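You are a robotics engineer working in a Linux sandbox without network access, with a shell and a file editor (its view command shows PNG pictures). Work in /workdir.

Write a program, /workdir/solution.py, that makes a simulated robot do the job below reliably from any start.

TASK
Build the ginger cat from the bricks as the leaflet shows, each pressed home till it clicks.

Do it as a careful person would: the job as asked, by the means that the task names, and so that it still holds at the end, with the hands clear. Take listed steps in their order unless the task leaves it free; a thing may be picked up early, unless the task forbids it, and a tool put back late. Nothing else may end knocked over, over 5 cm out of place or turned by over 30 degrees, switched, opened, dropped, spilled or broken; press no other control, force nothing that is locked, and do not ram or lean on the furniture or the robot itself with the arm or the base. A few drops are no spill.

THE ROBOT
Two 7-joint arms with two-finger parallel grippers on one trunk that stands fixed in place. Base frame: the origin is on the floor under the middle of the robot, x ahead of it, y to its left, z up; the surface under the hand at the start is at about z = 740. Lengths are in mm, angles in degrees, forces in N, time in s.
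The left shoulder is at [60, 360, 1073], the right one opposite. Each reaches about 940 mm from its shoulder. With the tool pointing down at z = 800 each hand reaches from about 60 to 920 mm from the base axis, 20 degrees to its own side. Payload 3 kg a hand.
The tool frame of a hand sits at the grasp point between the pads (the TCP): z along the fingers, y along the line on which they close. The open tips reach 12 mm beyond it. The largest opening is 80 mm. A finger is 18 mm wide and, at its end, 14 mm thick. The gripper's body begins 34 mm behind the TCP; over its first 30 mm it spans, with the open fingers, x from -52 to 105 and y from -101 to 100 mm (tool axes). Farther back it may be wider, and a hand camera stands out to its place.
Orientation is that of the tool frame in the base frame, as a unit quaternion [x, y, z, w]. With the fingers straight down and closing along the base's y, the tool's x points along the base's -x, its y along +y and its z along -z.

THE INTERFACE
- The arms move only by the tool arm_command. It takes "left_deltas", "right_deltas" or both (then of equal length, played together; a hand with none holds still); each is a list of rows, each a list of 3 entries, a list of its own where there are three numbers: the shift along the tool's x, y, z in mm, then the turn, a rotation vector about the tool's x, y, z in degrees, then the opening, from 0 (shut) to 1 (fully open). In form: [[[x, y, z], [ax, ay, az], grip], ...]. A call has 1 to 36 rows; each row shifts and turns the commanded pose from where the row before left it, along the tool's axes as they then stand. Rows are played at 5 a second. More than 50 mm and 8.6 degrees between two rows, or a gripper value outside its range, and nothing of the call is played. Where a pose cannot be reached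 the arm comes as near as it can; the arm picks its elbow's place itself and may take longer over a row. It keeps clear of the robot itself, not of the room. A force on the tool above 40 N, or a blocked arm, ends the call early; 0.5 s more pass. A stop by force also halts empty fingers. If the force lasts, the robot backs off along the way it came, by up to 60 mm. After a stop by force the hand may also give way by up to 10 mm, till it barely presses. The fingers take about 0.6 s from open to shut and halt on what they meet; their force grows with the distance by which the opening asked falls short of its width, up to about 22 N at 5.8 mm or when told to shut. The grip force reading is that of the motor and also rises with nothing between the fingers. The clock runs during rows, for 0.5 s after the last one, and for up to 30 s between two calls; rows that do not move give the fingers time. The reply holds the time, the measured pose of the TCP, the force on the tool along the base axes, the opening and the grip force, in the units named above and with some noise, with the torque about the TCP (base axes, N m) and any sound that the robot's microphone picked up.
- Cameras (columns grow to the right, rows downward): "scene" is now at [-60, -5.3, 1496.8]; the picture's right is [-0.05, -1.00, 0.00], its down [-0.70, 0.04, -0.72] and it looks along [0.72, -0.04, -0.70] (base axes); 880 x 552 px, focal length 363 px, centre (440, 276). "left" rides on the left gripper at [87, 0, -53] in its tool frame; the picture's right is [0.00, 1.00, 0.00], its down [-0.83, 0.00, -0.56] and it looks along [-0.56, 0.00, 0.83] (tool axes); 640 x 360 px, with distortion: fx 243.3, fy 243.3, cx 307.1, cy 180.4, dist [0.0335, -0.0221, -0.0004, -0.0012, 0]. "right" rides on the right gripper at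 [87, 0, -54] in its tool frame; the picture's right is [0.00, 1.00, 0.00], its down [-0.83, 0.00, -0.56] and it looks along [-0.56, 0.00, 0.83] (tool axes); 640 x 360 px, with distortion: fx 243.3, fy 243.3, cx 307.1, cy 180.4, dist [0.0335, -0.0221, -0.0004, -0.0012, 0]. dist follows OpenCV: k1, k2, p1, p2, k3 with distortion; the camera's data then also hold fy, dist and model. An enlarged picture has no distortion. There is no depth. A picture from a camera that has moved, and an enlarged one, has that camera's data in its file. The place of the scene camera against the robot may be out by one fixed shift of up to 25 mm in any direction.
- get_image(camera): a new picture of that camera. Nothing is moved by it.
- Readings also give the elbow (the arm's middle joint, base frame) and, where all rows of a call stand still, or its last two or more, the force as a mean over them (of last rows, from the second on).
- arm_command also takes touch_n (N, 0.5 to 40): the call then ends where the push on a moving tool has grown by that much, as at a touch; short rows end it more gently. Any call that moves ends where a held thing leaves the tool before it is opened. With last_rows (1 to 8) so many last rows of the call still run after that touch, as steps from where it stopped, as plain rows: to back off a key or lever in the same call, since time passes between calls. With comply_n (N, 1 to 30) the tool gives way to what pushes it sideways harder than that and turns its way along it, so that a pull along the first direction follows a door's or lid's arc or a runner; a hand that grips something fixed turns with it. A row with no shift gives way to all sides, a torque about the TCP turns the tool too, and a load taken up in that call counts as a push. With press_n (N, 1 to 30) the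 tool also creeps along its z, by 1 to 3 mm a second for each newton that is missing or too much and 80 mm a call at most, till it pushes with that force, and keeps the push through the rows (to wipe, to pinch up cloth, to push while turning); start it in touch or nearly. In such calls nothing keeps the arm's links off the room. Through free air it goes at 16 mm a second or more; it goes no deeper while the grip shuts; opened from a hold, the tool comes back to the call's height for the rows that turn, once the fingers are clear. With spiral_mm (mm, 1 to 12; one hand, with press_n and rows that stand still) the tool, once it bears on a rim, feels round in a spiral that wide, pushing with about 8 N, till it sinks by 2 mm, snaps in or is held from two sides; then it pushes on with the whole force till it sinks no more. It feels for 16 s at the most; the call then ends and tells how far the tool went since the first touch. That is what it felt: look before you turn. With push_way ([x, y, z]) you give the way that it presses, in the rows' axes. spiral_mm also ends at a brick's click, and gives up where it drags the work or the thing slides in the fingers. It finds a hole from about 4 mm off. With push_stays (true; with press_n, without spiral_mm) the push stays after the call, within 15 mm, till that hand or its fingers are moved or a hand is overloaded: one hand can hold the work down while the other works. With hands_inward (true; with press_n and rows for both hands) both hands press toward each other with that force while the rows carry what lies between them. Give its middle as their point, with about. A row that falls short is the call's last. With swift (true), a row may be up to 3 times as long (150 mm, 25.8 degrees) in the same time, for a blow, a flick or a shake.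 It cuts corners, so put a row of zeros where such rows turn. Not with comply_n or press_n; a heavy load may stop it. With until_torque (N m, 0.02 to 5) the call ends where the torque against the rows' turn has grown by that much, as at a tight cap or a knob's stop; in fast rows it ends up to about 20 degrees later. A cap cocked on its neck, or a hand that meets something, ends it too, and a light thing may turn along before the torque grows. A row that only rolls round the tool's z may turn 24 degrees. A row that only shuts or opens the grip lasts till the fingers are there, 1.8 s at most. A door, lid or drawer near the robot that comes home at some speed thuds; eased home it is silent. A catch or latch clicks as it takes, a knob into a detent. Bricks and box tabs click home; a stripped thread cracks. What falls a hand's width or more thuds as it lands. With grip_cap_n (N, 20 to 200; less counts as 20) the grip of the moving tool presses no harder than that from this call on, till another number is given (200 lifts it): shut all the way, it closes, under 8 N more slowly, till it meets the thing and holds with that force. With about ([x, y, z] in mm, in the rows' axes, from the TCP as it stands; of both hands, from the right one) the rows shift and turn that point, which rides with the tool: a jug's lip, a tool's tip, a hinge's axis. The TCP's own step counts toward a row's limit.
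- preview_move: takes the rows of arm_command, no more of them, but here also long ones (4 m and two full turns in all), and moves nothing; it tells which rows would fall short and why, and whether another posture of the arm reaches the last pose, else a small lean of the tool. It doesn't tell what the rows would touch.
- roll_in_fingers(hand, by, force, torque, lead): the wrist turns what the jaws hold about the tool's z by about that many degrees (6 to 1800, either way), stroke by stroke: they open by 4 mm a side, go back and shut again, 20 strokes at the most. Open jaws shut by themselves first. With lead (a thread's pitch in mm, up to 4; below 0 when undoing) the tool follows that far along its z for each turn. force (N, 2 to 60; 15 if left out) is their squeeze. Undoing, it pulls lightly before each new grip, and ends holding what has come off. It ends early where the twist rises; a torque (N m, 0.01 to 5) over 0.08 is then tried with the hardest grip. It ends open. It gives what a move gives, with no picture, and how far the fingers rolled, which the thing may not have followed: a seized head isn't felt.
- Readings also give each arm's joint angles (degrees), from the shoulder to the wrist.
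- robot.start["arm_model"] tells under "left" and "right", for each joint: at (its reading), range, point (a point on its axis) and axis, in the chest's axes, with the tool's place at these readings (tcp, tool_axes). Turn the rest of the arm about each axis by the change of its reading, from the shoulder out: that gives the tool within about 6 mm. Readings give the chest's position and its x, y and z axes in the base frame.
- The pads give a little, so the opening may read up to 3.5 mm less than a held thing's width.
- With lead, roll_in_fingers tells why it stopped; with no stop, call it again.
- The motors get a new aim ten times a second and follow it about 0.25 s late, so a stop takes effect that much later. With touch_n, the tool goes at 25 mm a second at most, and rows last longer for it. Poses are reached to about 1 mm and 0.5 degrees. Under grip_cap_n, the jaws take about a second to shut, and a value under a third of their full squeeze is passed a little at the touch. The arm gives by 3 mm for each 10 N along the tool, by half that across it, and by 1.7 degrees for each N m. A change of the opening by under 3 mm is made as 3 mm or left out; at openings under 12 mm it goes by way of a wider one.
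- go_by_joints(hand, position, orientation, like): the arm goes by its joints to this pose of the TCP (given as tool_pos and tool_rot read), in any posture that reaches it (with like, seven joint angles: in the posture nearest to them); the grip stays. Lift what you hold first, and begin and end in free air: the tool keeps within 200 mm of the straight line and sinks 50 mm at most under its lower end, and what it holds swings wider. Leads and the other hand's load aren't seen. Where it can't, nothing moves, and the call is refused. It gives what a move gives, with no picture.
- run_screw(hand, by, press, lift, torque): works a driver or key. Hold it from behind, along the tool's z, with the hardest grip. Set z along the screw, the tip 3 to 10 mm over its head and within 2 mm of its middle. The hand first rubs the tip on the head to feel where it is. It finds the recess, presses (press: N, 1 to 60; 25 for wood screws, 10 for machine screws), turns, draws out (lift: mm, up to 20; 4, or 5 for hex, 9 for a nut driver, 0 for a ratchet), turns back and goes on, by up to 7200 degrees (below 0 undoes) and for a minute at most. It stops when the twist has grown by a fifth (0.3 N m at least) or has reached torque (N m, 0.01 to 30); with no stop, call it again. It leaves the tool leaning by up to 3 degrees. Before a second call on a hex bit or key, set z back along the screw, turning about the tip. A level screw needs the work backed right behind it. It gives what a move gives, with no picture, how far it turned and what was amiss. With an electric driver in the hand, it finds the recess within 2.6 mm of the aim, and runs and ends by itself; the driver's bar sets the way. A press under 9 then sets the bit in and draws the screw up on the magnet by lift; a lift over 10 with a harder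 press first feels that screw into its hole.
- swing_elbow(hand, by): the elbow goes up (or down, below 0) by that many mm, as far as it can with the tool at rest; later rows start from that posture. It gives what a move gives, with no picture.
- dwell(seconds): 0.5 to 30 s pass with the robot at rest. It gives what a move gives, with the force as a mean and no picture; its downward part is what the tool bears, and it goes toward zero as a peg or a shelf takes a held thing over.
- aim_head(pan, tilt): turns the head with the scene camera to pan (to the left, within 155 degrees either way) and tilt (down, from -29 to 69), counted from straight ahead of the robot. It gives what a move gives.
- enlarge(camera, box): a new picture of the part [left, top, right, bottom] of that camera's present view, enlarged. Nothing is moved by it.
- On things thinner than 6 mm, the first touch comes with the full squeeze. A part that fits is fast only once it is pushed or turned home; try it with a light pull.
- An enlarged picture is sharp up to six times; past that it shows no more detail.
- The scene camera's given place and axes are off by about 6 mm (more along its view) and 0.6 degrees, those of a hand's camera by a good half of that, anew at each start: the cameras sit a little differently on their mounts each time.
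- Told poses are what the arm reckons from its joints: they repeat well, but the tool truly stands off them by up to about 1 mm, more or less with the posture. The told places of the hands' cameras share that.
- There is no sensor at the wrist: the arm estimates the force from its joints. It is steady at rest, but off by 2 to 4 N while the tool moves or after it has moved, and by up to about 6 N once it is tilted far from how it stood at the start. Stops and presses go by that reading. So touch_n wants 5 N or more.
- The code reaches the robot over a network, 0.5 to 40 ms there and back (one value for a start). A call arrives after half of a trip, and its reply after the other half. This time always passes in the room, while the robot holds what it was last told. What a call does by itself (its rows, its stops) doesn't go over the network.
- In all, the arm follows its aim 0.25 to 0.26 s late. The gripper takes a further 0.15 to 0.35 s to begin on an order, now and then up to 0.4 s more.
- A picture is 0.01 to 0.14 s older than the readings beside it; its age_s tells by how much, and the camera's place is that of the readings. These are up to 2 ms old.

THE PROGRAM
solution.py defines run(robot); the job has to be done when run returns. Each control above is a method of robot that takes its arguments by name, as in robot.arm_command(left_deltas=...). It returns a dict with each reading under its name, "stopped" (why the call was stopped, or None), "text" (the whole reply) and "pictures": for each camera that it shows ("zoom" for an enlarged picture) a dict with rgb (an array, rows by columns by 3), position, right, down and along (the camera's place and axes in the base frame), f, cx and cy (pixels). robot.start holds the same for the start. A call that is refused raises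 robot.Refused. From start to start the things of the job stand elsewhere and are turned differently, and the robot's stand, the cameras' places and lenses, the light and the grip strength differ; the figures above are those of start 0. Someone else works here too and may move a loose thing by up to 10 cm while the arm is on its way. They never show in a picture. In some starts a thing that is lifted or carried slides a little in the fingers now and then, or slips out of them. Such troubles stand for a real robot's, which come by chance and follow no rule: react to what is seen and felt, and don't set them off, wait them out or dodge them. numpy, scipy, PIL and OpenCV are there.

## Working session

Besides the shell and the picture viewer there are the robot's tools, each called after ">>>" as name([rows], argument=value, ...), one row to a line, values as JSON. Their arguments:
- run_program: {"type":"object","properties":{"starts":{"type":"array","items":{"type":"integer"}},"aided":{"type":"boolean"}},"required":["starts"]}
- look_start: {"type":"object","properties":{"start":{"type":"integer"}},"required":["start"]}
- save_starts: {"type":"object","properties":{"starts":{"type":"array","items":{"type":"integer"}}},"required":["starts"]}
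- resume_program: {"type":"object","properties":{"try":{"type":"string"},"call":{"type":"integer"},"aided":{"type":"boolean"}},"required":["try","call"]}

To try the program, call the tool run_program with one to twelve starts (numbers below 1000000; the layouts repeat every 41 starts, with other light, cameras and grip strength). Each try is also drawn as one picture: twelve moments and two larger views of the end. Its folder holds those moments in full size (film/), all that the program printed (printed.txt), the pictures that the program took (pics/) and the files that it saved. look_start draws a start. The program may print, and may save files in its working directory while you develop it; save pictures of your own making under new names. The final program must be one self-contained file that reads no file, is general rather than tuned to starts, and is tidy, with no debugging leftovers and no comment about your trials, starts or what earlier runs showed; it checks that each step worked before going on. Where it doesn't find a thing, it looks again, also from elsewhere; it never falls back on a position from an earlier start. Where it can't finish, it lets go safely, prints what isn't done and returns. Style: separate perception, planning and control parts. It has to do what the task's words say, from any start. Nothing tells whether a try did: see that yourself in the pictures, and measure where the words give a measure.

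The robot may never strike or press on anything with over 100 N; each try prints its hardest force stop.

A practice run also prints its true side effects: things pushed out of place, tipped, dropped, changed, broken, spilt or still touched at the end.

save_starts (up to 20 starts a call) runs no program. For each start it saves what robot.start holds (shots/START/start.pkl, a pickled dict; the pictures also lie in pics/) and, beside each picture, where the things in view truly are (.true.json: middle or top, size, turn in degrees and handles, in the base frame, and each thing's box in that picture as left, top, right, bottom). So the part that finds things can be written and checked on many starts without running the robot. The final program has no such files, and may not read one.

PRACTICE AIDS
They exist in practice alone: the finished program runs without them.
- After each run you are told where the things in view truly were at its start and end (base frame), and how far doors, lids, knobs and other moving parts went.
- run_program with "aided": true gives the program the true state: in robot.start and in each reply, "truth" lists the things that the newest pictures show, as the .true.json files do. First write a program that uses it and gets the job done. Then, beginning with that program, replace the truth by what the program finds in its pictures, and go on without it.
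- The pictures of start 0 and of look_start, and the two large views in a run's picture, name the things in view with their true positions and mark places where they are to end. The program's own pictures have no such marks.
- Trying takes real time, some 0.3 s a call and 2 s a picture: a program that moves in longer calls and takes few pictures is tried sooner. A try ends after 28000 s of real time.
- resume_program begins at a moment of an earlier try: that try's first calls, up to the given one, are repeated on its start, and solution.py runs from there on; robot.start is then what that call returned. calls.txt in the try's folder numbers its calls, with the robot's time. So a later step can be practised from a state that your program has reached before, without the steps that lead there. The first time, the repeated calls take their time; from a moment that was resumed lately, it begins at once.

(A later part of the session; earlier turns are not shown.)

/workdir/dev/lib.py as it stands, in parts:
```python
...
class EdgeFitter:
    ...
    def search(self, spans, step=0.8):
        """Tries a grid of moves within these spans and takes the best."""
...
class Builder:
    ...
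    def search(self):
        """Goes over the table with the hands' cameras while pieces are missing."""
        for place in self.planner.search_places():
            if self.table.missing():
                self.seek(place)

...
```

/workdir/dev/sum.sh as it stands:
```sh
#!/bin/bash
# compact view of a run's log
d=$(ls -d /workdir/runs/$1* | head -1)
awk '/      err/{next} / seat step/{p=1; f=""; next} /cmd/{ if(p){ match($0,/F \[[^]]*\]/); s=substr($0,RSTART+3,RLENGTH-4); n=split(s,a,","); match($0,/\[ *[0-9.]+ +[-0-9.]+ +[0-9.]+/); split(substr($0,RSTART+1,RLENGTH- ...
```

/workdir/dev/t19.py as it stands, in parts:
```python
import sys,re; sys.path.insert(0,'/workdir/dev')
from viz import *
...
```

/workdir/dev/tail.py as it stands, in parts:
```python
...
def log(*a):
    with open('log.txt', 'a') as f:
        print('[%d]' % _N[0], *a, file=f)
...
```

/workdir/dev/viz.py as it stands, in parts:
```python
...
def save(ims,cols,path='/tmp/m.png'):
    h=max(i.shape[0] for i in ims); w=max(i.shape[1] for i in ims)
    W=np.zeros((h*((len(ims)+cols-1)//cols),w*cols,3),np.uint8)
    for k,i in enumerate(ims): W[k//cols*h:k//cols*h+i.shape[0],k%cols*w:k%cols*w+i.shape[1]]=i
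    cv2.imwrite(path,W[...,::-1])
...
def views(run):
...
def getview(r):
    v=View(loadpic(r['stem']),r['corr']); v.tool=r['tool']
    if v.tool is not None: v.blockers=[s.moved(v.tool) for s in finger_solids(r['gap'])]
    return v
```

>>> run_program(starts=[2,4,5,6])

```text
start 2: the program ran to its end; ended at 879 s after 469 calls; force stops 0; side effects: none; picture: runs/021_start2/film.png
truly, at the start (base frame, mm): green base plate middle [750.0, -90.0, 745.0], turned -86.0 degrees; white two-by-two brick middle [606.0, -138.0, 752.0], turned 81.0 degrees; white two-by-two brick middle [777.0, -316.0, 752.0], turned -70.0 degrees; orange two-by-two brick middle [576.0, -370.0, 752.0], turned -84.0 degrees; orange two-by-two brick middle [799.0, 73.0, 752.0], turned -50.0 degrees; orange two-by-six brick middle [874.0, -241.0, 752.0], turned 56.0 degrees; orange two-by-three brick middle [652.0, 9.0, 752.0], turned -112.0 degrees; brown two-by-two brick middle [756.0, -249.0, 752.0], turned -93.0 degrees; white two-by-two brick middle [602.0, -254.0, 752.0], turned 85.0 degrees; orange two-by-two building tile middle [712.0, -434.0, 743.0], turned 66.0 degrees; red two-by-two building plate middle [634.0, -329.0, 745.0], turned -105.0 degrees; brown one-by-two brick middle [708.0, -271.0, 752.0], turned -83.0 degrees; white two-by-four brick middle [726.0, 177.0, 752.0], turned -91.0 degrees; orange one-by-two brick middle [597.0, 20.0, 752.0], turned -67.0 degrees; orange two-by-two brick middle [865.0, 184.0, 752.0], turned 68.0 degrees; green one-by-two brick middle [576.0, 150.0, 752.0], turned -74.0 degrees
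truly, at the end (base frame, mm): green base plate middle [734.0, -90.0, 745.0], turned -86.0 degrees; white two-by-two brick middle [732.0, -58.0, 758.0], turned 94.0 degrees; white two-by-two brick middle [737.0, -121.0, 816.0], turned 4.0 degrees; orange two-by-two brick middle [732.0, -58.0, 777.0], turned -86.0 degrees; orange two-by-two brick middle [737.0, -121.0, 777.0], turned 4.0 degrees; orange two-by-six brick middle [735.0, -89.0, 797.0], turned 94.0 degrees; orange two-by-three brick middle [732.0, -50.0, 816.0], turned -86.0 degrees; brown two-by-two brick middle [735.0, -89.0, 816.0], turned -86.0 degrees; white two-by-two brick middle [737.0, -121.0, 758.0], turned 94.0 degrees; orange two-by-two building tile middle [734.0, -73.0, 827.0], turned 94.0 degrees; red two-by-two building plate middle [737.0, -121.0, 829.0], turned -86.0 degrees; brown one-by-two brick middle [731.0, -34.0, 835.0], turned 4.0 degrees; white two-by-four brick middle [737.0, -121.0, 841.0], turned -86.0 degrees; orange one-by-two brick middle [731.0, -34.0, 854.0], turned 3.0 degrees; orange two-by-two brick middle [737.0, -122.0, 861.0], turned 94.0 degrees; green one-by-two brick middle [738.0, -145.0, 861.0], turned 4.0 degrees
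Not sure: not every joint was heard to click and to stay so
The cat is built.

start 4: the program ran to its end; ended at 907 s after 474 calls; force stops 0; side effects: none; picture: runs/021_start4/film.png
truly, at the start (base frame, mm): green base plate middle [704.0, -97.0, 745.0], turned -118.0 degrees; white two-by-two brick middle [715.0, -252.0, 752.0], turned 80.0 degrees; white two-by-two brick middle [730.0, -413.0, 752.0], turned -120.0 degrees; orange two-by-two brick middle [609.0, -449.0, 752.0], turned -117.0 degrees; orange two-by-two brick middle [809.0, 81.0, 752.0], turned -54.0 degrees; orange two-by-six brick middle [888.0, -243.0, 752.0], turned 99.0 degrees; orange two-by-three brick middle [820.0, -2.0, 752.0], turned -88.0 degrees; brown two-by-two brick middle [780.0, -278.0, 752.0], turned -95.0 degrees; white two-by-two brick middle [587.0, -330.0, 752.0], turned 110.0 degrees; orange two-by-two building tile middle [628.0, -388.0, 743.0], turned 100.0 degrees; red two-by-two building plate middle [621.0, -256.0, 745.0], turned -84.0 degrees; brown one-by-two brick middle [668.0, -272.0, 752.0], turned -73.0 degrees; white two-by-four brick middle [722.0, 171.0, 752.0], turned -88.0 degrees; orange one-by-two brick middle [582.0, 3.0, 752.0], turned -75.0 degrees; orange two-by-two brick middle [729.0, 85.0, 752.0], turned 70.0 degrees; green one-by-two brick middle [668.0, 70.0, 752.0], turned -108.0 degrees
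truly, at the end (base frame, mm): green base plate middle [690.0, -96.0, 745.0], turned -119.0 degrees; white two-by-two brick middle [706.0, -68.0, 758.0], turned 61.0 degrees; white two-by-two brick middle [675.0, -124.0, 816.0], turned -119.0 degrees; orange two-by-two brick middle [706.0, -68.0, 777.0], turned -119.0 degrees; orange two-by-two brick middle [674.0, -124.0, 861.0], turned 61.0 degrees; orange two-by-six brick middle [690.0, -96.0, 797.0], turned 61.0 degrees; orange two-by-three brick middle [710.0, -61.0, 816.0], turned -120.0 degrees; brown two-by-two brick middle [690.0, -96.0, 816.0], turned -120.0 degrees; white two-by-two brick middle [675.0, -124.0, 758.0], turned 151.0 degrees; orange two-by-two building tile middle [698.0, -82.0, 827.0], turned 61.0 degrees; red two-by-two building plate middle [674.0, -124.0, 828.0], turned -29.0 degrees; brown one-by-two brick middle [718.0, -47.0, 835.0], turned -30.0 degrees; white two-by-four brick middle [674.0, -124.0, 841.0], turned -119.0 degrees; orange one-by-two brick middle [718.0, -47.0, 854.0], turned -29.0 degrees; orange two-by-two brick middle [675.0, -124.0, 777.0], turned 60.0 degrees; green one-by-two brick middle [686.0, -103.0, 861.0], turned -29.0 degrees
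The cat is built.

start 5: the program ran to its end; ended at 385 s after 205 calls; force stops 0; side effects: none; picture: runs/021_start5/film.png
truly, at the start (base frame, mm): green base plate middle [731.0, -97.0, 745.0], turned -100.0 degrees; white two-by-two brick middle [618.0, -197.0, 752.0], turned 79.0 degrees; white two-by-two brick middle [836.0, -396.0, 752.0], turned -77.0 degrees; orange two-by-two brick middle [781.0, -331.0, 752.0], turned -85.0 degrees; orange two-by-two brick middle [768.0, 91.0, 752.0], turned -122.0 degrees; orange two-by-six brick middle [899.0, -269.0, 752.0], turned 93.0 degrees; orange two-by-three brick middle [704.0, 110.0, 752.0], turned -104.0 degrees; brown two-by-two brick middle [790.0, -280.0, 752.0], turned -99.0 degrees; white two-by-two brick middle [714.0, -222.0, 752.0], turned 65.0 degrees; orange two-by-two building tile middle [682.0, -393.0, 743.0], turned 103.0 degrees; red two-by-two building plate middle [717.0, -314.0, 745.0], turned -88.0 degrees; brown one-by-two brick middle [651.0, -295.0, 752.0], turned -93.0 degrees; white two-by-four brick middle [851.0, 103.0, 752.0], turned -95.0 degrees; orange one-by-two brick middle [593.0, 23.0, 752.0], turned -93.0 degrees; orange two-by-two brick middle [800.0, 174.0, 752.0], turned 99.0 degrees; green one-by-two brick middle [656.0, 134.0, 752.0], turned -86.0 degrees
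truly, at the end (base frame, mm): green base plate middle [728.0, -97.0, 745.0], turned -99.0 degrees; white two-by-two brick middle [723.0, -128.0, 758.0], turned 81.0 degrees; white two-by-two brick middle [836.0, -396.0, 752.0], turned -77.0 degrees; orange two-by-two brick middle [733.0, -65.0, 777.0], turned -99.0 degrees; orange two-by-two brick middle [698.0, 38.0, 752.0], turned -122.0 degrees; orange two-by-six brick middle [899.0, -269.0, 752.0], turned 93.0 degrees; orange two-by-three brick middle [704.0, 110.0, 752.0], turned -104.0 degrees; brown two-by-two brick middle [790.0, -280.0, 752.0], turned -99.0 degrees; white two-by-two brick middle [733.0, -65.0, 758.0], turned 81.0 degrees; orange two-by-two building tile middle [682.0, -393.0, 743.0], turned 103.0 degrees; red two-by-two building plate middle [717.0, -314.0, 745.0], turned -88.0 degrees; brown one-by-two brick middle [652.0, -301.0, 752.0], turned -96.0 degrees; white two-by-four brick middle [851.0, 103.0, 752.0], turned -95.0 degrees; orange one-by-two brick middle [593.0, 23.0, 752.0], turned -93.0 degrees; orange two-by-two brick middle [800.0, 174.0, 752.0], turned 99.0 degrees; green one-by-two brick middle [656.0, 134.0, 752.0], turned -86.0 degrees
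Not done: 17 pieces, from the orange 2x2 brick of step 3 on; the left arm was stopped: stopped in row 2 (left hand): the arm was blocked (forearm on something outside); the commanded pose is now the measured one.

start 6: the program ran to its end; ended at 826 s after 439 calls; force stops 0; side effects: none; picture: runs/021_start6/film.png
truly, at the start (base frame, mm): green base plate middle [695.0, -127.0, 745.0], turned -105.0 degrees; white two-by-two brick middle [845.0, -151.0, 752.0], turned 98.0 degrees; white two-by-two brick middle [725.0, -422.0, 752.0], turned -110.0 degrees; orange two-by-two brick middle [579.0, -470.0, 752.0], turned -102.0 degrees; orange two-by-two brick middle [717.0, 72.0, 752.0], turned -73.0 degrees; orange two-by-six brick middle [855.0, -376.0, 752.0], turned 112.0 degrees; orange two-by-three brick middle [834.0, 31.0, 752.0], turned -57.0 degrees; brown two-by-two brick middle [779.0, -292.0, 752.0], turned -122.0 degrees; white two-by-two brick middle [611.0, -317.0, 752.0], turned 91.0 degrees; orange two-by-two building tile middle [598.0, -377.0, 743.0], turned 92.0 degrees; red two-by-two building plate middle [673.0, -328.0, 745.0], turned -78.0 degrees; brown one-by-two brick middle [702.0, -261.0, 752.0], turned -124.0 degrees; white two-by-four brick middle [716.0, 184.0, 752.0], turned -103.0 degrees; orange one-by-two brick middle [640.0, 13.0, 752.0], turned -80.0 degrees; orange two-by-two brick middle [793.0, 175.0, 752.0], turned 100.0 degrees; green one-by-two brick middle [584.0, 50.0, 752.0], turned -70.0 degrees
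truly, at the end (base frame, mm): green base plate middle [679.0, -124.0, 745.0], turned -103.0 degrees; white two-by-two brick middle [672.0, -155.0, 816.0], turned -13.0 degrees; white two-by-two brick middle [672.0, -155.0, 758.0], turned -103.0 degrees; orange two-by-two brick middle [672.0, -155.0, 777.0], turned -103.0 degrees; orange two-by-two brick middle [686.0, -93.0, 777.0], turned -103.0 degrees; orange two-by-six brick middle [679.0, -124.0, 797.0], turned 77.0 degrees; orange two-by-three brick middle [688.0, -85.0, 816.0], turned 77.0 degrees; brown two-by-two brick middle [679.0, -124.0, 816.0], turned -103.0 degrees; white two-by-two brick middle [686.0, -93.0, 758.0], turned 77.0 degrees; orange two-by-two building tile middle [682.0, -109.0, 827.0], turned 77.0 degrees; red two-by-two building plate middle [672.0, -155.0, 828.0], turned -103.0 degrees; brown one-by-two brick middle [691.0, -70.0, 835.0], turned 167.0 degrees; white two-by-four brick middle [672.0, -156.0, 841.0], turned -103.0 degrees; orange one-by-two brick middle [691.0, -70.0, 854.0], turned -13.0 degrees; orange two-by-two brick middle [672.0, -156.0, 861.0], turned 167.0 degrees; green one-by-two brick middle [677.0, -132.0, 861.0], turned -13.0 degrees
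The cat is built.
```

```bash
cd /workdir; dev/sum.sh 021_start5 250 | grep -v "read_hold\|seat hold" | tail -50 | head -36; grep -n "TROUBLE\|pop\|thud\|reaches -> False" runs/021_start[246]/log.txt | cut -c1-200
```

```text
[186] recover None
[187] cmd l 8 t360 [554. 323.1 934.7 -13.78 -0.3 -0.54] F [1.6, -4.6, -0.4] o 44.2 0.1 stopped in row 2 (left hand): the arm was blocked (forearm on something outside); the commanded pose is now the measured one
[187] TROUBLE the left arm was stopped: stopped in row 2 (left hand): the arm was blocked (forearm on something outside); the commanded pose is now the measured one
[187] recover None
[188] cmd l 8 t361 [552.7 324.1 935.2 -13.78 -0.18 -0.55] F [1.8, 0.5, 0.7] o 44.2 0.2 stopped in row 2 (left hand): the arm was blocked (forearm on something outside); the commanded pose is now the measured one
[188] TROUBLE the left arm was stopped: stopped in row 2 (left hand): the arm was blocked (forearm on something outside); the commanded pose is now the measured one
[188] recover None
[189] cmd l 8 t362 [549.3 322.5 936.6 -14.01 -0.31 -0.65] F [1.1, -0.1, 1.1] o 44.2 0.2 stopped in row 2 (left hand): the arm was blocked; the commanded pose is now the measured one
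[189] TROUBLE the left arm was stopped: stopped in row 2 (left hand): the arm was blocked; the commanded pose is now the measured one
[189] recover None
[190] cmd l 8 t364 [547.5 320.6 936.5 -14.01 -0.54 -0.63] F [1.6, -4.5, -0.1] o 44.2 0.0 stopped in row 2 (left hand): the arm was blocked; the commanded pose is now the measured one
[190] TROUBLE the left arm was stopped: stopped in row 2 (left hand): the arm was blocked; the commanded pose is now the measured one
[190] recover None
[191] cmd l 8 t365 [545.5 321.5 937.4 -13.89 -0.54 -0.63] F [1.0, 0.4, 0.5] o 44.2 0.0 stopped in row 2 (left hand): the arm was blocked (forearm on something outside); the commanded pose is now the measured one
[191] TROUBLE the left arm was stopped: stopped in row 2 (left hand): the arm was blocked (forearm on something outside); the commanded pose is now the measured one
[191] recover None
[192] cmd l 8 t365 [545.1 321.5 937.9 -13.89 -0.54 -0.63] F [0.8, 0.2, 0.8] o 44.2 0.0 stopped in row 2 (left hand): the arm was blocked; the commanded pose is now the measured one
[192] TROUBLE the left arm was stopped: stopped in row 2 (left hand): the arm was blocked; the commanded pose is now the measured one
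[192] recover None
[193] cmd l 8 t367 [542.3 321.5 938.9 -14.01 -0.64 -0.5 ] F [-0.2, -0.2, 0.6] o 44.2 0.2 stopped in row 2 (left hand): the arm was blocked (forearm on something outside); the commanded pose is now the measured one
[193] TROUBLE the left arm was stopped: stopped in row 2 (left hand): the arm was blocked (forearm on something outside); the commanded pose is now the measured one
[193] recover None
[194] cmd l 8 t369 [535. 340.6 946.1 -12.63 -0.42 -0.65] F [-0.1, -0.1, 1.1] o 44.2 0.0 stopped in row 3 (left hand): the arm was blocked; the commanded pose is now the measured one
[194] TROUBLE the left arm was stopped: stopped in row 3 (left hand): the arm was blocked; the commanded pose is now the measured one
[194] recover None
[195] cmd l 7 t370 [527.8 359.8 952. -11.48 -0.41 -0.65] F [0.2, 0.8, 1.0] o 44.2 0.0 stopped in row 3 (left hand): the arm was blocked; the commanded pose is now the measured one
[195] TROUBLE the left arm was stopped: stopped in row 3 (left hand): the arm was blocked; the commanded pose is now the measured one
[195] recover None
[196] cmd l 7 t371 [526.6 361.3 953.2 -11.59 -0.3 -0.66] F [0.0, 0.2, 1.3] o 44.2 0.1 stopped in row 2 (left hand): the arm was blocked; the commanded pose is now the measured one
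[196] TROUBLE the left arm was stopped: stopped in row 2 (left hand): the arm was blocked; the commanded pose is now the measured one
[196] recover None
[197] cmd l 7 t373 [514.8 392.9 964.3 -9.4 -0.19 -0.9 ] F [0.0, 0.1, 1.2] o 44.2 0.1 stopped in row 3 (left hand): the arm was blocked; the commanded pose is now the measured one
[197] TROUBLE the left arm was stopped: stopped in row 3 (left hand): the arm was blocked; the commanded pose is now the measured one
[197] recover None
[198] cmd l 6 t375 [494.7 448.5 980.9 -5.5 0.2 -0.7] F [0.9, -0.3, -0.2] o 44.2 0.0 stopped in row 4 (left hand): the arm was blocked; the commanded pose is now the measured one
[198] TROUBLE the left arm was stopped: stopped in row 4 (left hand): the arm was blocked; the commanded pose is now the measured one
runs/021_start2/log.txt:567:[271]    cmd r 28 t504 [737.   -30.9  846.    93.65   0.41  -0.23] F [-0.3, 1.4, 4.9] o 31.0 20.8   pop J [-2, 62, 43, 70, -42, 63, -50]
runs/021_start4/log.txt:320:[157]    cmd r 22 t296 [ 687.2  -280.3   854.2    60.51   -0.3    -0.17] F [0.6, 0.0, -1.6] o 20.9 0.1  stopped in row 12 (right hand): the held thing left the tool; the co
runs/021_start4/log.txt:322:[157] TROUBLE the right arm was stopped: stopped in row 12 (right hand): the held thing left the tool; the commanded pose is now the measured one
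runs/021_start4/log.txt:344:[169] TROUBLE the orange 2x3 brick is no longer there [ 783.22 -180.1   756.44]
```

View /workdir/runs/021_start5/film.png

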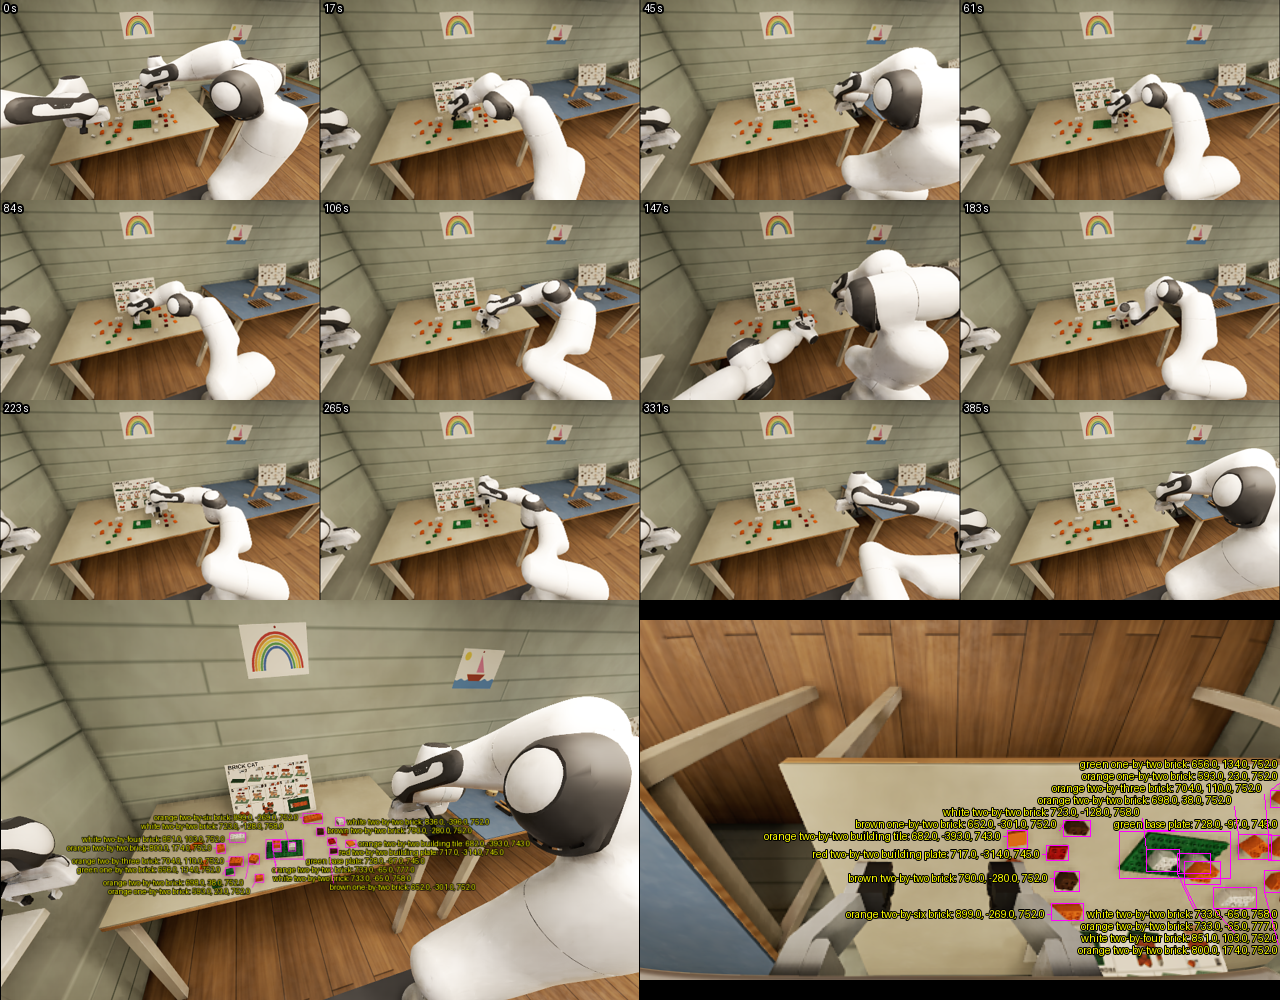

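```bash
cd /workdir; grep "cmd l" runs/021_start5/log.txt | sed -E 's/ +/ /g; s/stopped in row/STOP/; s/; the commanded.*one//' | cut -c1-200 | head -24; dev/sum.sh 021_start5 250 | grep -v "read_hold\|seat hold" | head -50
```

```text
[1] cmd l 11 t3 [ 469.9 520.6 1000.3 0. 0. 0. ] F [0.7, -0.4, 0.4] o 80.0 0.1 J [-3, -14, -18, 144, -6, 49, -17]
[17] cmd l 16 t35 [620.1 12.1 869.4 0. 0. 0. ] F [-0.1, 0.6, -0.3] o 80.0 0.0 J [26, 34, 6, 102, -5, 45, 35]
[19] cmd l 9 t38 [619.7 12.8 869.6 -50.16 0.16 -0.2 ] F [1.4, 0.6, 0.1] o 80.0 0.0 J [18, 34, 15, 102, -12, 45, -11]
[21] cmd l 10 t41 [ 620.5 12.5 870.2 -110.04 0.13 -0.19] F [0.7, 0.0, -0.2] o 80.0 0.1 J [9, 36, 25, 101, -21, 47, -66]
[23] cmd l 16 t45 [469.8 520.4 999.8 -0.11 -0.23 0.11] F [0.6, -0.4, -0.3] o 80.0 0.0 J [-24, -13, 2, 144, 1, 49, -22]
[74] cmd l 22 t135 [ 641.3 -226.5 819.2 -54.23 -20.99 -15.36] F [-0.7, 0.2, -0.7] o 44.2 0.1 J [35, 61, 13, 72, -12, 23, -5]
[77] cmd l 3 t137 [ 650. -237.8 788.8 -53.81 -20.77 -15.38] F [0.1, 0.0, -0.1] o 44.2 0.0 J [37, 68, 12, 62, -12, 25, -5]
[78] cmd l 10 t140 [ 658. -251. 756.8 -53.81 -20.77 -15.38] F [0.2, -0.5, 0.2] o 44.2 0.1 {'touch_n': 9.0} J [39, 78, 12, 48, -12, 29, -6]
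[79] cmd l 3 t141 [ 658.9 -251.1 756.7 -53.81 -20.77 -15.38] F [-0.66, 0.08, 0.5] o 31.4 36.1 J [39, 78, 12, 48, -12, 30, -6]
[81] cmd l 28 t147 [ 675.1 -232.4 829.5 -173.86 8.5 -79.47] F [-2.3, -3.2, -1.6] o 31.4 35.9 J [69, 79, -35, 54, -68, 45, -54]
[82] cmd l 9 t150 [ 675.8 -232.5 798.5 -173.72 8.59 -79.38] F [-1.4, -2.6, 0.0] o 31.4 36.0 {'touch_n': 6.0} J [67, 84, -34, 48, -67, 46, -54]
[83] cmd l 3 t151 [ 675.8 -232.5 798.5 -173.72 8.46 -79.39] F [-1.4, -2.6, -0.03] o 44.2 0.1 J [67, 84, -34, 48, -67, 46, -54]
[84] cmd l 6 t153 [ 607.4 -239.8 810.4 -173.72 8.59 -79.38] F [-0.2, -2.9, -0.7] o 44.2 0.2 J [78, 74, -35, 66, -70, 47, -47]
[85] cmd l 34 t160 [ 469. 519.7 1000. 0.11 -0.23 -0. ] F [0.2, -0.8, -0.4] o 44.2 0.1 J [50, -36, -69, 142, -40, 60, 8]
[175] cmd l 16 t340 [768.8 92.4 822.9 -31.94 0.06 0.22] F [-1.2, 0.0, 1.9] o 44.2 0.0 J [164, -83, -107, 65, -76, 78, 14]
[177] cmd l 3 t341 [768.2 91.3 789.1 -31.43 0.03 0.11] F [1.1, 0.1, 1.0] o 44.2 0.1 J [164, -88, -104, 63, -82, 79, 15]
[178] cmd l 10 t344 [768.2 91.4 753.5 -31.43 0.03 0.11] F [0.2, 0.4, 1.9] o 44.2 0.1 {'touch_n': 9.0} J [164, -99, -94, 61, -96, 82, 14]
[179] cmd l 3 t345 [768. 91.4 753.4 -31.32 -0.09 -0.33] F [0.34, 0.53, 0.88] o 31.4 35.7 J [164, -99, -94, 62, -96, 82, 14]
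[180] cmd l 11 t348 [697. 38.2 785.5 -31.32 -0.09 -0.33] F [0.3, 0.9, 1.5] o 31.4 36.2 J [160, -88, -103, 80, -85, 77, 28]
[181] cmd l 9 t350 [697.3 38.4 753.1 -31.32 -0.09 -0.33] F [-0.3, 0.6, 1.4] o 31.4 36.0 {'touch_n': 6.0} J [162, -88, -108, 78, -84, 73, 27]
[182] cmd l 3 t351 [697.4 38.3 753.1 -31.32 0.06 0.22] F [-0.06, 0.87, 1.28] o 44.2 0.0 J [162, -88, -108, 78, -84, 74, 27]
[183] cmd l 6 t353 [697.1 38.4 823.1 -31.32 0.06 0.22] F [0.5, -0.3, -0.8] o 44.2 0.0 J [160, -82, -104, 80, -80, 78, 27]
[184] cmd l 17 t357 [555.4 324.7 934. -13.78 -0.21 -0.78] F [0.7, 1.4, 1.9] o 44.2 0.1 STOP 12 (left hand): the arm was blocked J [100, -71, -86, 131, -73, 79, 37]
[185] cmd l 8 t358 [557.6 326. 932.5 -13.67 0.05 -0.58] F [-0.4, 0.8, 0.8] o 44.2 0.0 STOP 2 (left hand): the arm was blocked (forearm on something outside) J [100, -70, -87, 131, -73, 79, 37]
[6] reaches -> True
[11] reaches -> True
[31] survey 20 leaflet [ 968.83 -101.61 740. 3.74 -0. -0. ] 
[33] look_at_piece -> <white 2x2 brick [ 713.76 -222.09 740. 64.74 0. -0. ] 0.86>
[33] add <add <white 2x2 brick [ 713.76 -222.09 740. 64.74 0. -0. ] 0.86> <grasp right [ 713.76 -222.09 758.9 64.74 0. -0. ] open 44 cost 0.1> end None>
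 forces 2@769.2 10@766.1* 2@766.
[43] press -> 3.1000000000000227
[46] stands_proud -> False
[48] look_at_piece -> <white 2x2 brick [ 617.25 -196.51 740. 79.22 0. -0. ] 0.84>
[48] add <add <white 2x2 brick [ 617.25 -196.51 740. 79.22 0. -0. ] 0.84> <grasp right [ 617.25 -196.51 758.9 79.22 0. -0. ] open 44 cost 0.5> end None>
[53] TROUBLE the fingers missed the white 2x2 brick [ 617.25 -196.51 740. ]
[53] recover [ 617.25 -196.51 740. ]
[53] seek [ 617.25 -196.51 740. ]
[56] read_stray -> <white 2x2 brick [ 581.07 -249.31 764.3 -50.55 0.43 -2.03] 0.89>
[57] reaches -> True
[59] read_stray -> <white 2x2 brick [ 581.69 -249.23 763.52 -51.19 0.01 -0.46] 0.83>
[59] look_at_piece -> <white 2x2 brick [ 581.69 -249.23 763.52 -51.19 0.01 -0.46] 0.83>
[59] carry <carry <white 2x2 brick [ 581.69 -249.23 763.52 -51.19 0.01 -0.46] 0.83> <grasp right [ 586.6 -255.22 756.88 128.81 20.26 16.3 ] open 44 cost 273.9> end [ 617.75 -211.32 797.97 128.81 -62.34 -50.14]>
[60] reaches -> True
[63] set_down <carry <white 2x2 brick [ 581.69 -249.23 763.52 -51.19 0.01 -0.46] 0.83> <grasp right [ 586.6 -255.22 756.88 128.81 20.26 16.3 ] open 44 cost 273.9> end [ 617.75 -211.32 797.97 128.81 -62.34 -50.14]>
[64] reaches -> True
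[68] seek [ 615.03 -208.06 788.69]
[71] read_stray -> <white 2x2 brick [ 663.65 -258.03 763.55 -144.29 -0.61 -0.3 ] 0.86>
[73] reaches -> True
[75] read_stray -> <white 2x2 brick [ 662.99 -257.17 763.63 -143.75 -0.15 -0.35] 0.83>
[75] look_at_piece -> <white 2x2 brick [ 662.99 -257.17 763.63 -143.75 -0.15 -0.35] 0.83>
[75] carry <carry <white 2x2 brick [ 662.99 -257.17 763.63 -143.75 -0.15 -0.35] 0.83> <grasp left [ 658.45 -250.93 757. -53.75 -20.97 -15.37] open 44 cost 268.4> end [ 675.18 -232.52 797.97 -173.75 8.71 -79.52]>
[76] reaches -> True
[79] set_down <carry <white 2x2 brick [ 662.99 -257.17 763.63 -143.75 -0.15 -0.35] 0.83> <grasp left [ 658.45 -250.93 757. -53.75 -20.97 -15.37] open 44 cost 268.4> end [ 675.18 -232.52 797.97 -173.75 8.71 -79.52]>
[80] reaches -> True
[84] seek [ 670.95 -232.96 788.73]
[88] read_stray -> <white 2x2 brick [ 749.41 -222.4 764.49 -174.1 -0.36 -0.01] 0.91>
[91] read_stray -> <orange 2x2 brick [ 749.67 -332.86 781.11 4.2 -51.39 -0.12] 0.85>
[92] reaches -> True
[94] read_stray -> <white 2x2 brick [ 750.4 -221.4 766.11 95.14 -5.45 -5.94] 0.92>
[94] look_at_piece -> <white 2x2 brick [ 750.4 -221.4 766.11 95.14 -5.45 -5.94] 0.92>
[94] carry <carry <white 2x2 brick [ 750.4 -221.4 766.11 95.14 -5.45 -5.94] 0.92> <grasp right [ 748.79 -213.66 759.13 94.57 -39.87 -3.19] open 46 cost 455.5> end [ 710.22 -232.14 768.08 4.57 2.71 -33.89]>
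[95] reaches -> True
[98] set_down <carry <white 2x2 brick [ 750.4 -221.4 766.11 95.14 -5.45 -5.94] 0.92> <grasp right [ 748.79 -213.66 759.13 94.57 -39.87 -3.19] open 46 cost 455.5> end [ 710.22 -232.14 768.08 4.57 2.71 -33.89]>
[99] reaches -> True
[103] seek [ 701.46 -233.83 762.47]
[106] read_stray -> <white 2x2 brick [ 694.98 -234. 756.49 -3.34 -57.3 -0.1 ] 0.89>
[107] reaches -> True
[109] read_stray -> <white 2x2 brick [ 680.29 -236.89 761.85 2.99 -50.47 1.92] 0.52>
[109] look_at_piece -> <white 2x2 brick [ 680.29 -236.89 761.85 2.99 -50.47 1.92] 0.52>
[109] carry <carry <white 2x2 brick [ 680.29 -236.89 761.85 2.99 -50.47 1.92] 0.52> <grasp right [ 670.06 -238.22 766.06 6.56 3.88 -33.78] open 45 cost 102.4> end [ 688.3 -227.96 760.55 156.56 -19.09 -44.04]>
[110] reaches -> True
[115] TROUBLE the fingers missed the white 2x2 brick [ 680.29 -236.89 761.85]
[115] recover [ 680.29 -236.89 761.85]
[115] seek [ 680.29 -236.89 761.85]
```

View /workdir/runs/021_start5/pics/000_scene.png

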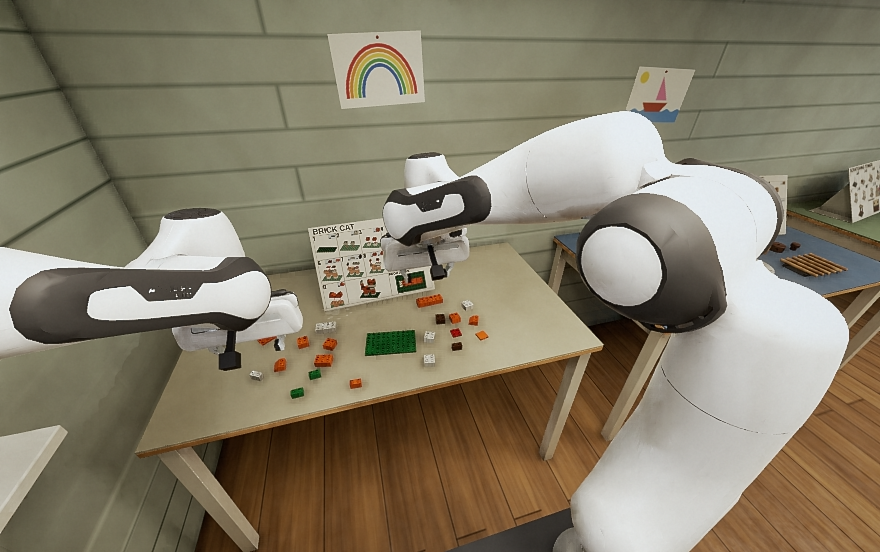

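```bash
cd /workdir; awk -F'[][]' '$2>=46 && $2<=56' runs/021_start5/log.txt | grep -v "   err" | sed -E 's/ +/ /g' | cut -c1-220; dev/sum.sh 021_start5 250 | grep -v "read_hold\|seat hold\|reaches" | awk -F'[][]' '$2>=115 && $2<=176'; cat > dev/show.py <<'E'
import sys; sys.path.insert(0,'/workdir/dev')
from viz import *
V=views(sys.argv[1]); ims=[]
for n in sys.argv[2:]:
    im=getview(V[int(n)]).rgb.astype(np.uint8); im=cv2.resize(im,(427,240),interpolation=cv2.INTER_AREA)
    cv2.putText(im,n,(5,20),0,0.6,(255,255,0),2); ims.append(im)
save(ims,3)
E
python3 dev/show.py 021_start5 48 55 56 59 70 71 87 88 91 94 106 109
```

```text
[46] stands_proud -> False
[46] CHECKPOINT advance 1
[47] cmd r 7 t86 [ 616.7 -197. 828.2 78.88 -0.07 0.09] F [2.2, 0.0, 0.1] o 43.8 0.1 J [-8, 30, 24, 120, -21, 34, -49]
[48] look_at_piece -> <white 2x2 brick [ 617.25 -196.51 740. 79.22 0. -0. ] 0.84>
[48] add <add <white 2x2 brick [ 617.25 -196.51 740. 79.22 0. -0. ] 0.84> <grasp right [ 617.25 -196.51 758.9 79.22 0. -0. ] open 44 cost 0.5> end None>
[49] cmd r 3 t87 [ 617.2 -196.4 794.6 79.29 0.07 -0.09] F [0.4, -0.2, -1.2] o 43.8 0.0 J [-6, 34, 21, 119, -23, 31, -47]
[50] cmd r 10 t90 [ 617.7 -196.9 758.8 79.29 0.07 -0.09] F [1.5, -0.3, 1.5] o 43.8 0.1 {'touch_n': 9.0} J [-4, 39, 19, 117, -26, 28, -46]
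[51] cmd r 3 t91 [ 617.8 -197. 758.9 79.29 0.07 -0.09] F [1.52, -0.43, 1.46] o 0.0 28.1 J [-4, 39, 19, 117, -26, 28, -46]
[52] cmd r 3 t93 [ 617.8 -197. 758.9 79.29 0.07 -0.09] F [1.5, -0.42, 1.44] o 44.2 0.1 J [-4, 39, 19, 117, -26, 28, -46]
[53] cmd r 6 t95 [ 617.4 -196.8 828.9 79.29 0.07 -0.09] F [1.4, -0.5, -1.6] o 44.2 0.1 J [-8, 30, 24, 120, -21, 34, -49]
[53] TROUBLE the fingers missed the white 2x2 brick [ 617.25 -196.51 740. ]
[53] recover [ 617.25 -196.51 740. ]
[53] seek [ 617.25 -196.51 740. ]
[54] cmd r 10 t97 [ 617.7 -196.8 850. 16.44 0.21 0.15] F [1.5, -0.2, -1.7] o 80.0 0.0 J [3, 25, 13, 120, -9, 35, 6]
[56] read_stray -> <white 2x2 brick [ 581.07 -249.31 764.3 -50.55 0.43 -2.03] 0.89>
[56] CHECKPOINT advance 1
[115] TROUBLE the fingers missed the white 2x2 brick [ 680.29 -236.89 761.85]
[115] recover [ 680.29 -236.89 761.85]
[115] seek [ 680.29 -236.89 761.85]
[118] read_stray -> <white 2x2 brick [ 694.61 -233.99 756.56 -1.27 -57.29 -0.09] 0.90>
[121] read_stray -> None
[121] look_at_piece -> None
[121] TROUBLE the white 2x2 brick is no longer there [ 694.61 -233.99 756.56]
[121] recover [ 694.61 -233.99 756.56]
[121] seek [ 694.61 -233.99 756.56]
[124] read_stray -> <white 2x2 brick [ 694.64 -234.26 756.66 -2.49 -57.29 -0.09] 0.90>
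[126] read_stray -> <white 2x2 brick [ 694.74 -233.91 755.59 151.09 -57.3 0.06] 0.80>
[126] look_at_piece -> <white 2x2 brick [ 694.74 -233.91 755.59 151.09 -57.3 0.06] 0.80>
[126] carry <carry <white 2x2 brick [ 694.74 -233.91 755.59 151.09 -57.3 0.06] 0.80> <grasp right [ 704.31 -233.15 758.87 184.53 -0. 0. ] open 44 cost 89.6> end [ 693.67 -230.1 760.55 154.53 -20.64 -43.34]>
[129] set_down <carry <white 2x2 brick [ 694.74 -233.91 755.59 151.09 -57.3 0.06] 0.80> <grasp right [ 704.31 -233.15 758.87 184.53 -0. 0. ] open 44 cost 89.6> end [ 693.67 -230.1 760.55 154.53 -20.64 -43.34]>
[134] seek [ 690.08 -228.39 751.22]
[139] look_at_piece -> None
[139] TROUBLE the orange 2x2 brick is no longer there [ 749.67 -332.86 781.11]
[139] recover [ 749.67 -332.86 781.11]
[139] seek [ 749.67 -332.86 781.11]
[143] look_at_piece -> <white 2x2 brick [ 689.19 -228.4 740. 64.17 0. 0. ] 0.84>
[143] add <add <white 2x2 brick [ 689.19 -228.4 740. 64.17 0. 0. ] 0.84> <grasp right [ 689.19 -228.4 758.9 64.17 0. -0. ] open 44 cost 0.1> end None>
[153] press -> 2.800000000000068
[156] stands_proud -> False
[158] read_stray -> <orange 2x2 brick [ 780.83 -330.05 740. 5.19 0. 0. ] 0.85>
[158] look_at_piece -> <orange 2x2 brick [ 780.83 -330.05 740. 5.19 0. 0. ] 0.85>
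[158] add <add <orange 2x2 brick [ 780.83 -330.05 740. 5.19 0. 0. ] 0.85> <grasp right [ 780.83 -330.05 758.9 95.19 0. -0. ] open 44 cost 0.9> end None>
[169] press -> 3.2999999999999545
[172] stands_proud -> False
[176] look_at_piece -> <orange 2x2 brick [768.25 91.28 740. 58.53 0. -0. ] 0.86>
[176] carry <carry <orange 2x2 brick [768.25 91.28 740. 58.53 0. -0. ] 0.86> <grasp left [768.25 91.28 753.6 -31.47 -0. -0. ] open 44 cost 3.2> end [697.16 38.24 753.9 -31.47 -0. -0. ]>
```

View /tmp/m.png

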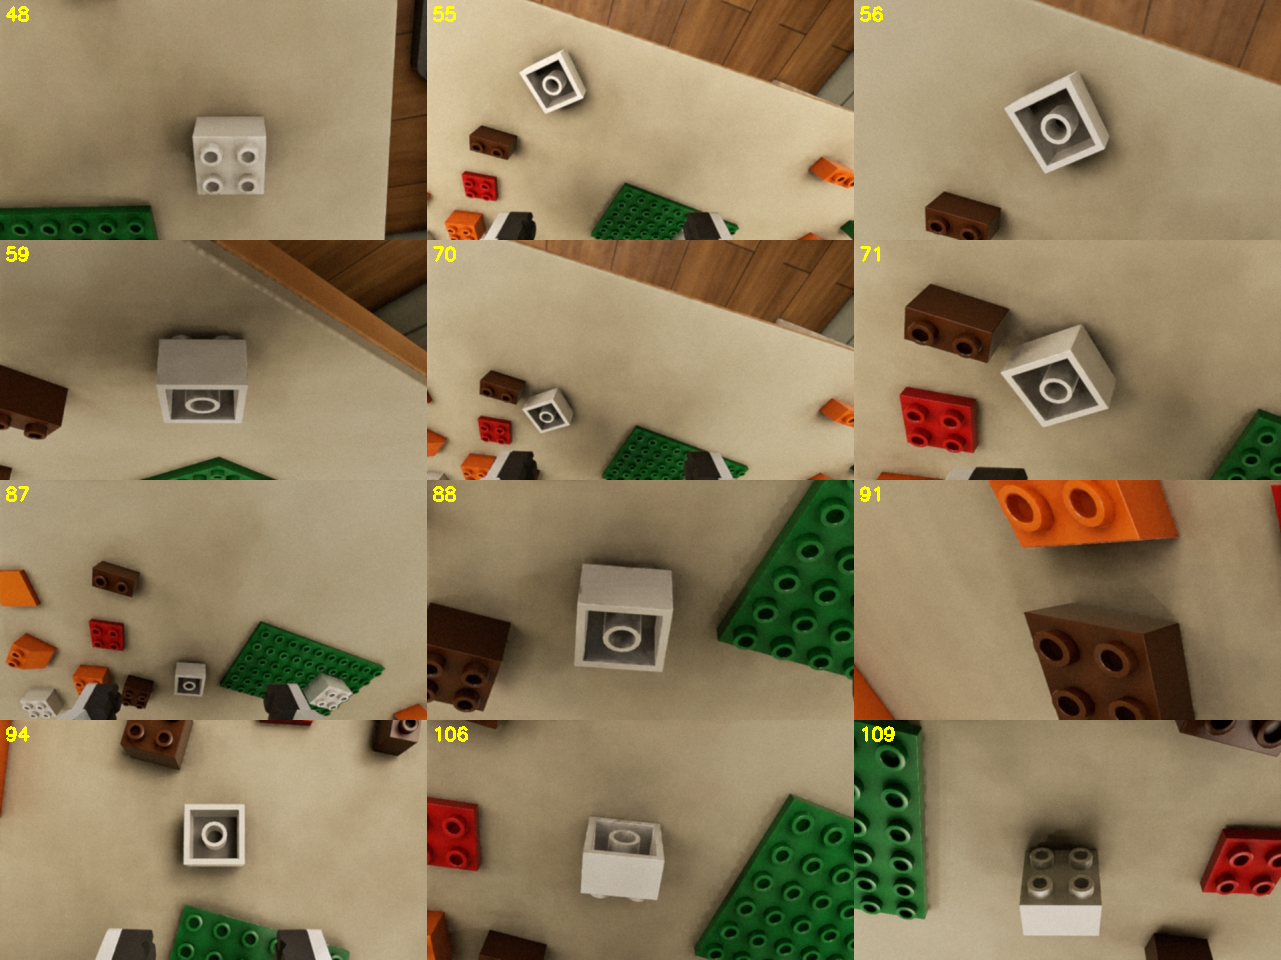

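```bash
cd /workdir; python3 - <<'E'
import cv2,glob,numpy as np,re
ims=[]
for i in range(20):
    im=cv2.imread(glob.glob(f'shots/{i}/pics/*scene.png')[0]); im=cv2.resize(im,(352,221),interpolation=cv2.INTER_AREA); cv2.putText(im,str(i),(3,16),0,0.6,(0,255,255),2); ims.append(im)
cv2.imwrite('/tmp/m.png',np.vstack([np.hstack(ims[k:k+4]) for k in range(0,20,4)]))
for run in ('021_start2','021_start4','021_start6'):
    for h in 'lr':
        J=np.array([eval(l.split(' J ')[1]) for l in open(f'runs/{run}/log.txt') if f'cmd {h}' in l])
        print(run,h,J.min(0),J.max(0))
        print('   park',[l.split(' J ')[1].strip() for l in open(f'runs/{run}/log.txt') if f'cmd {h}' in l and re.search(r'\[ ?4[67]\d\.\d* +-?5[12]\d',l)])
E
```

```text
021_start2 l [ -37  -14  -14   42  -30   18 -111] [ 23  78  27 145   5  66  94]
   park ['[-8, -13, -14, 144, -4, 48, -18]', '[-26, -13, 5, 144, 2, 48, -23]', '[-28, -13, 7, 145, 2, 48, -24]', '[-34, -13, 12, 144, 4, 49, -24]', '[-37, -13, 16, 144, 5, 49, -25]', '[-32, -13, 11, 144, 3, 48, -24]', '[-35, -13, 14, 144, 4, 49, -24]', '[-36, -14, 14, 144, 5, 49, -24]', '[-35, -14, 14, 145, 4, 48, -25]']
021_start2 r [-158  -88  -12   42  -46    8 -197] [ 26  80 151 144  58  89  71]
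   park ['[-10, -13, -12, 144, -4, 49, -19]', '[-30, -13, 9, 144, 2, 49, -23]', '[-30, -13, 8, 144, 2, 49, -23]', '[-46, -14, 25, 144, 8, 49, -28]', '[-55, -15, 33, 144, 11, 50, -30]', '[-64, -17, 42, 144, 15, 50, -33]', '[-77, -22, 55, 144, 23, 52, -39]', '[-86, -29, 64, 143, 31, 55, -45]', '[-93, -36, 69, 142, 40, 60, -51]', '[-99, -46, 73, 140, 49, 67, -58]']
021_start4 l [ -30  -13  -13   64  -28   24 -125] [ 23  68  30 145   3  56  97]
   park ['[-9, -13, -13, 144, -4, 49, -18]', '[-29, -13, 7, 144, 2, 49, -23]', '[-30, -13, 8, 144, 3, 48, -24]', '[-29, -13, 8, 144, 2, 48, -23]', '[-29, -13, 8, 145, 2, 48, -23]', '[-27, -13, 5, 144, 2, 49, -23]', '[-26, -13, 4, 145, 1, 48, -22]', '[-29, -13, 8, 144, 2, 49, -23]']
021_start4 r [-136  -76  -36   42  -74   16 -156] [ 43  83 141 144  47  78  95]
   park ['[-5, -14, -17, 144, -5, 49, -18]', '[-29, -13, 8, 144, 3, 48, -24]', '[-39, -14, 17, 144, 6, 49, -25]', '[-42, -14, 20, 144, 7, 49, -26]', '[-41, -14, 20, 144, 6, 49, -26]', '[-73, -20, 51, 144, 20, 51, -37]', '[-136, 29, 116, 143, -31, 55, 2]', '[12, -15, -33, 144, -11, 50, -13]', '[15, -16, -36, 144, -12, 50, -12]']
021_start6 l [ -41  -14  -14   44  -52    1 -190] [ 26  83  32 145   6  56  99]
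   park ['[-7, -13, -14, 144, -4, 49, -18]', '[-27, -13, 6, 145, 2, 48, -23]', '[-31, -13, 10, 145, 3, 48, -24]', '[-28, -13, 7, 144, 2, 49, -23]', '[-34, -13, 13, 144, 4, 49, -24]', '[-31, -13, 10, 144, 3, 49, -24]', '[-41, -14, 20, 144, 6, 49, -26]']
021_start6 r [-152  -79  -14   41  -44   16 -178] [ 37  84 143 144  68  76  80]
   park ['[-7, -13, -14, 144, -4, 49, -18]', '[-31, -13, 10, 144, 3, 48, -24]', '[-11, -13, -10, 144, -3, 49, -19]', '[-19, -13, -2, 144, 0, 49, -21]', '[-34, -13, 12, 144, 4, 49, -24]', '[-60, -16, 38, 144, 13, 50, -32]', '[-76, -22, 54, 144, 23, 52, -39]', '[-89, -32, 66, 142, 35, 57, -47]']
```

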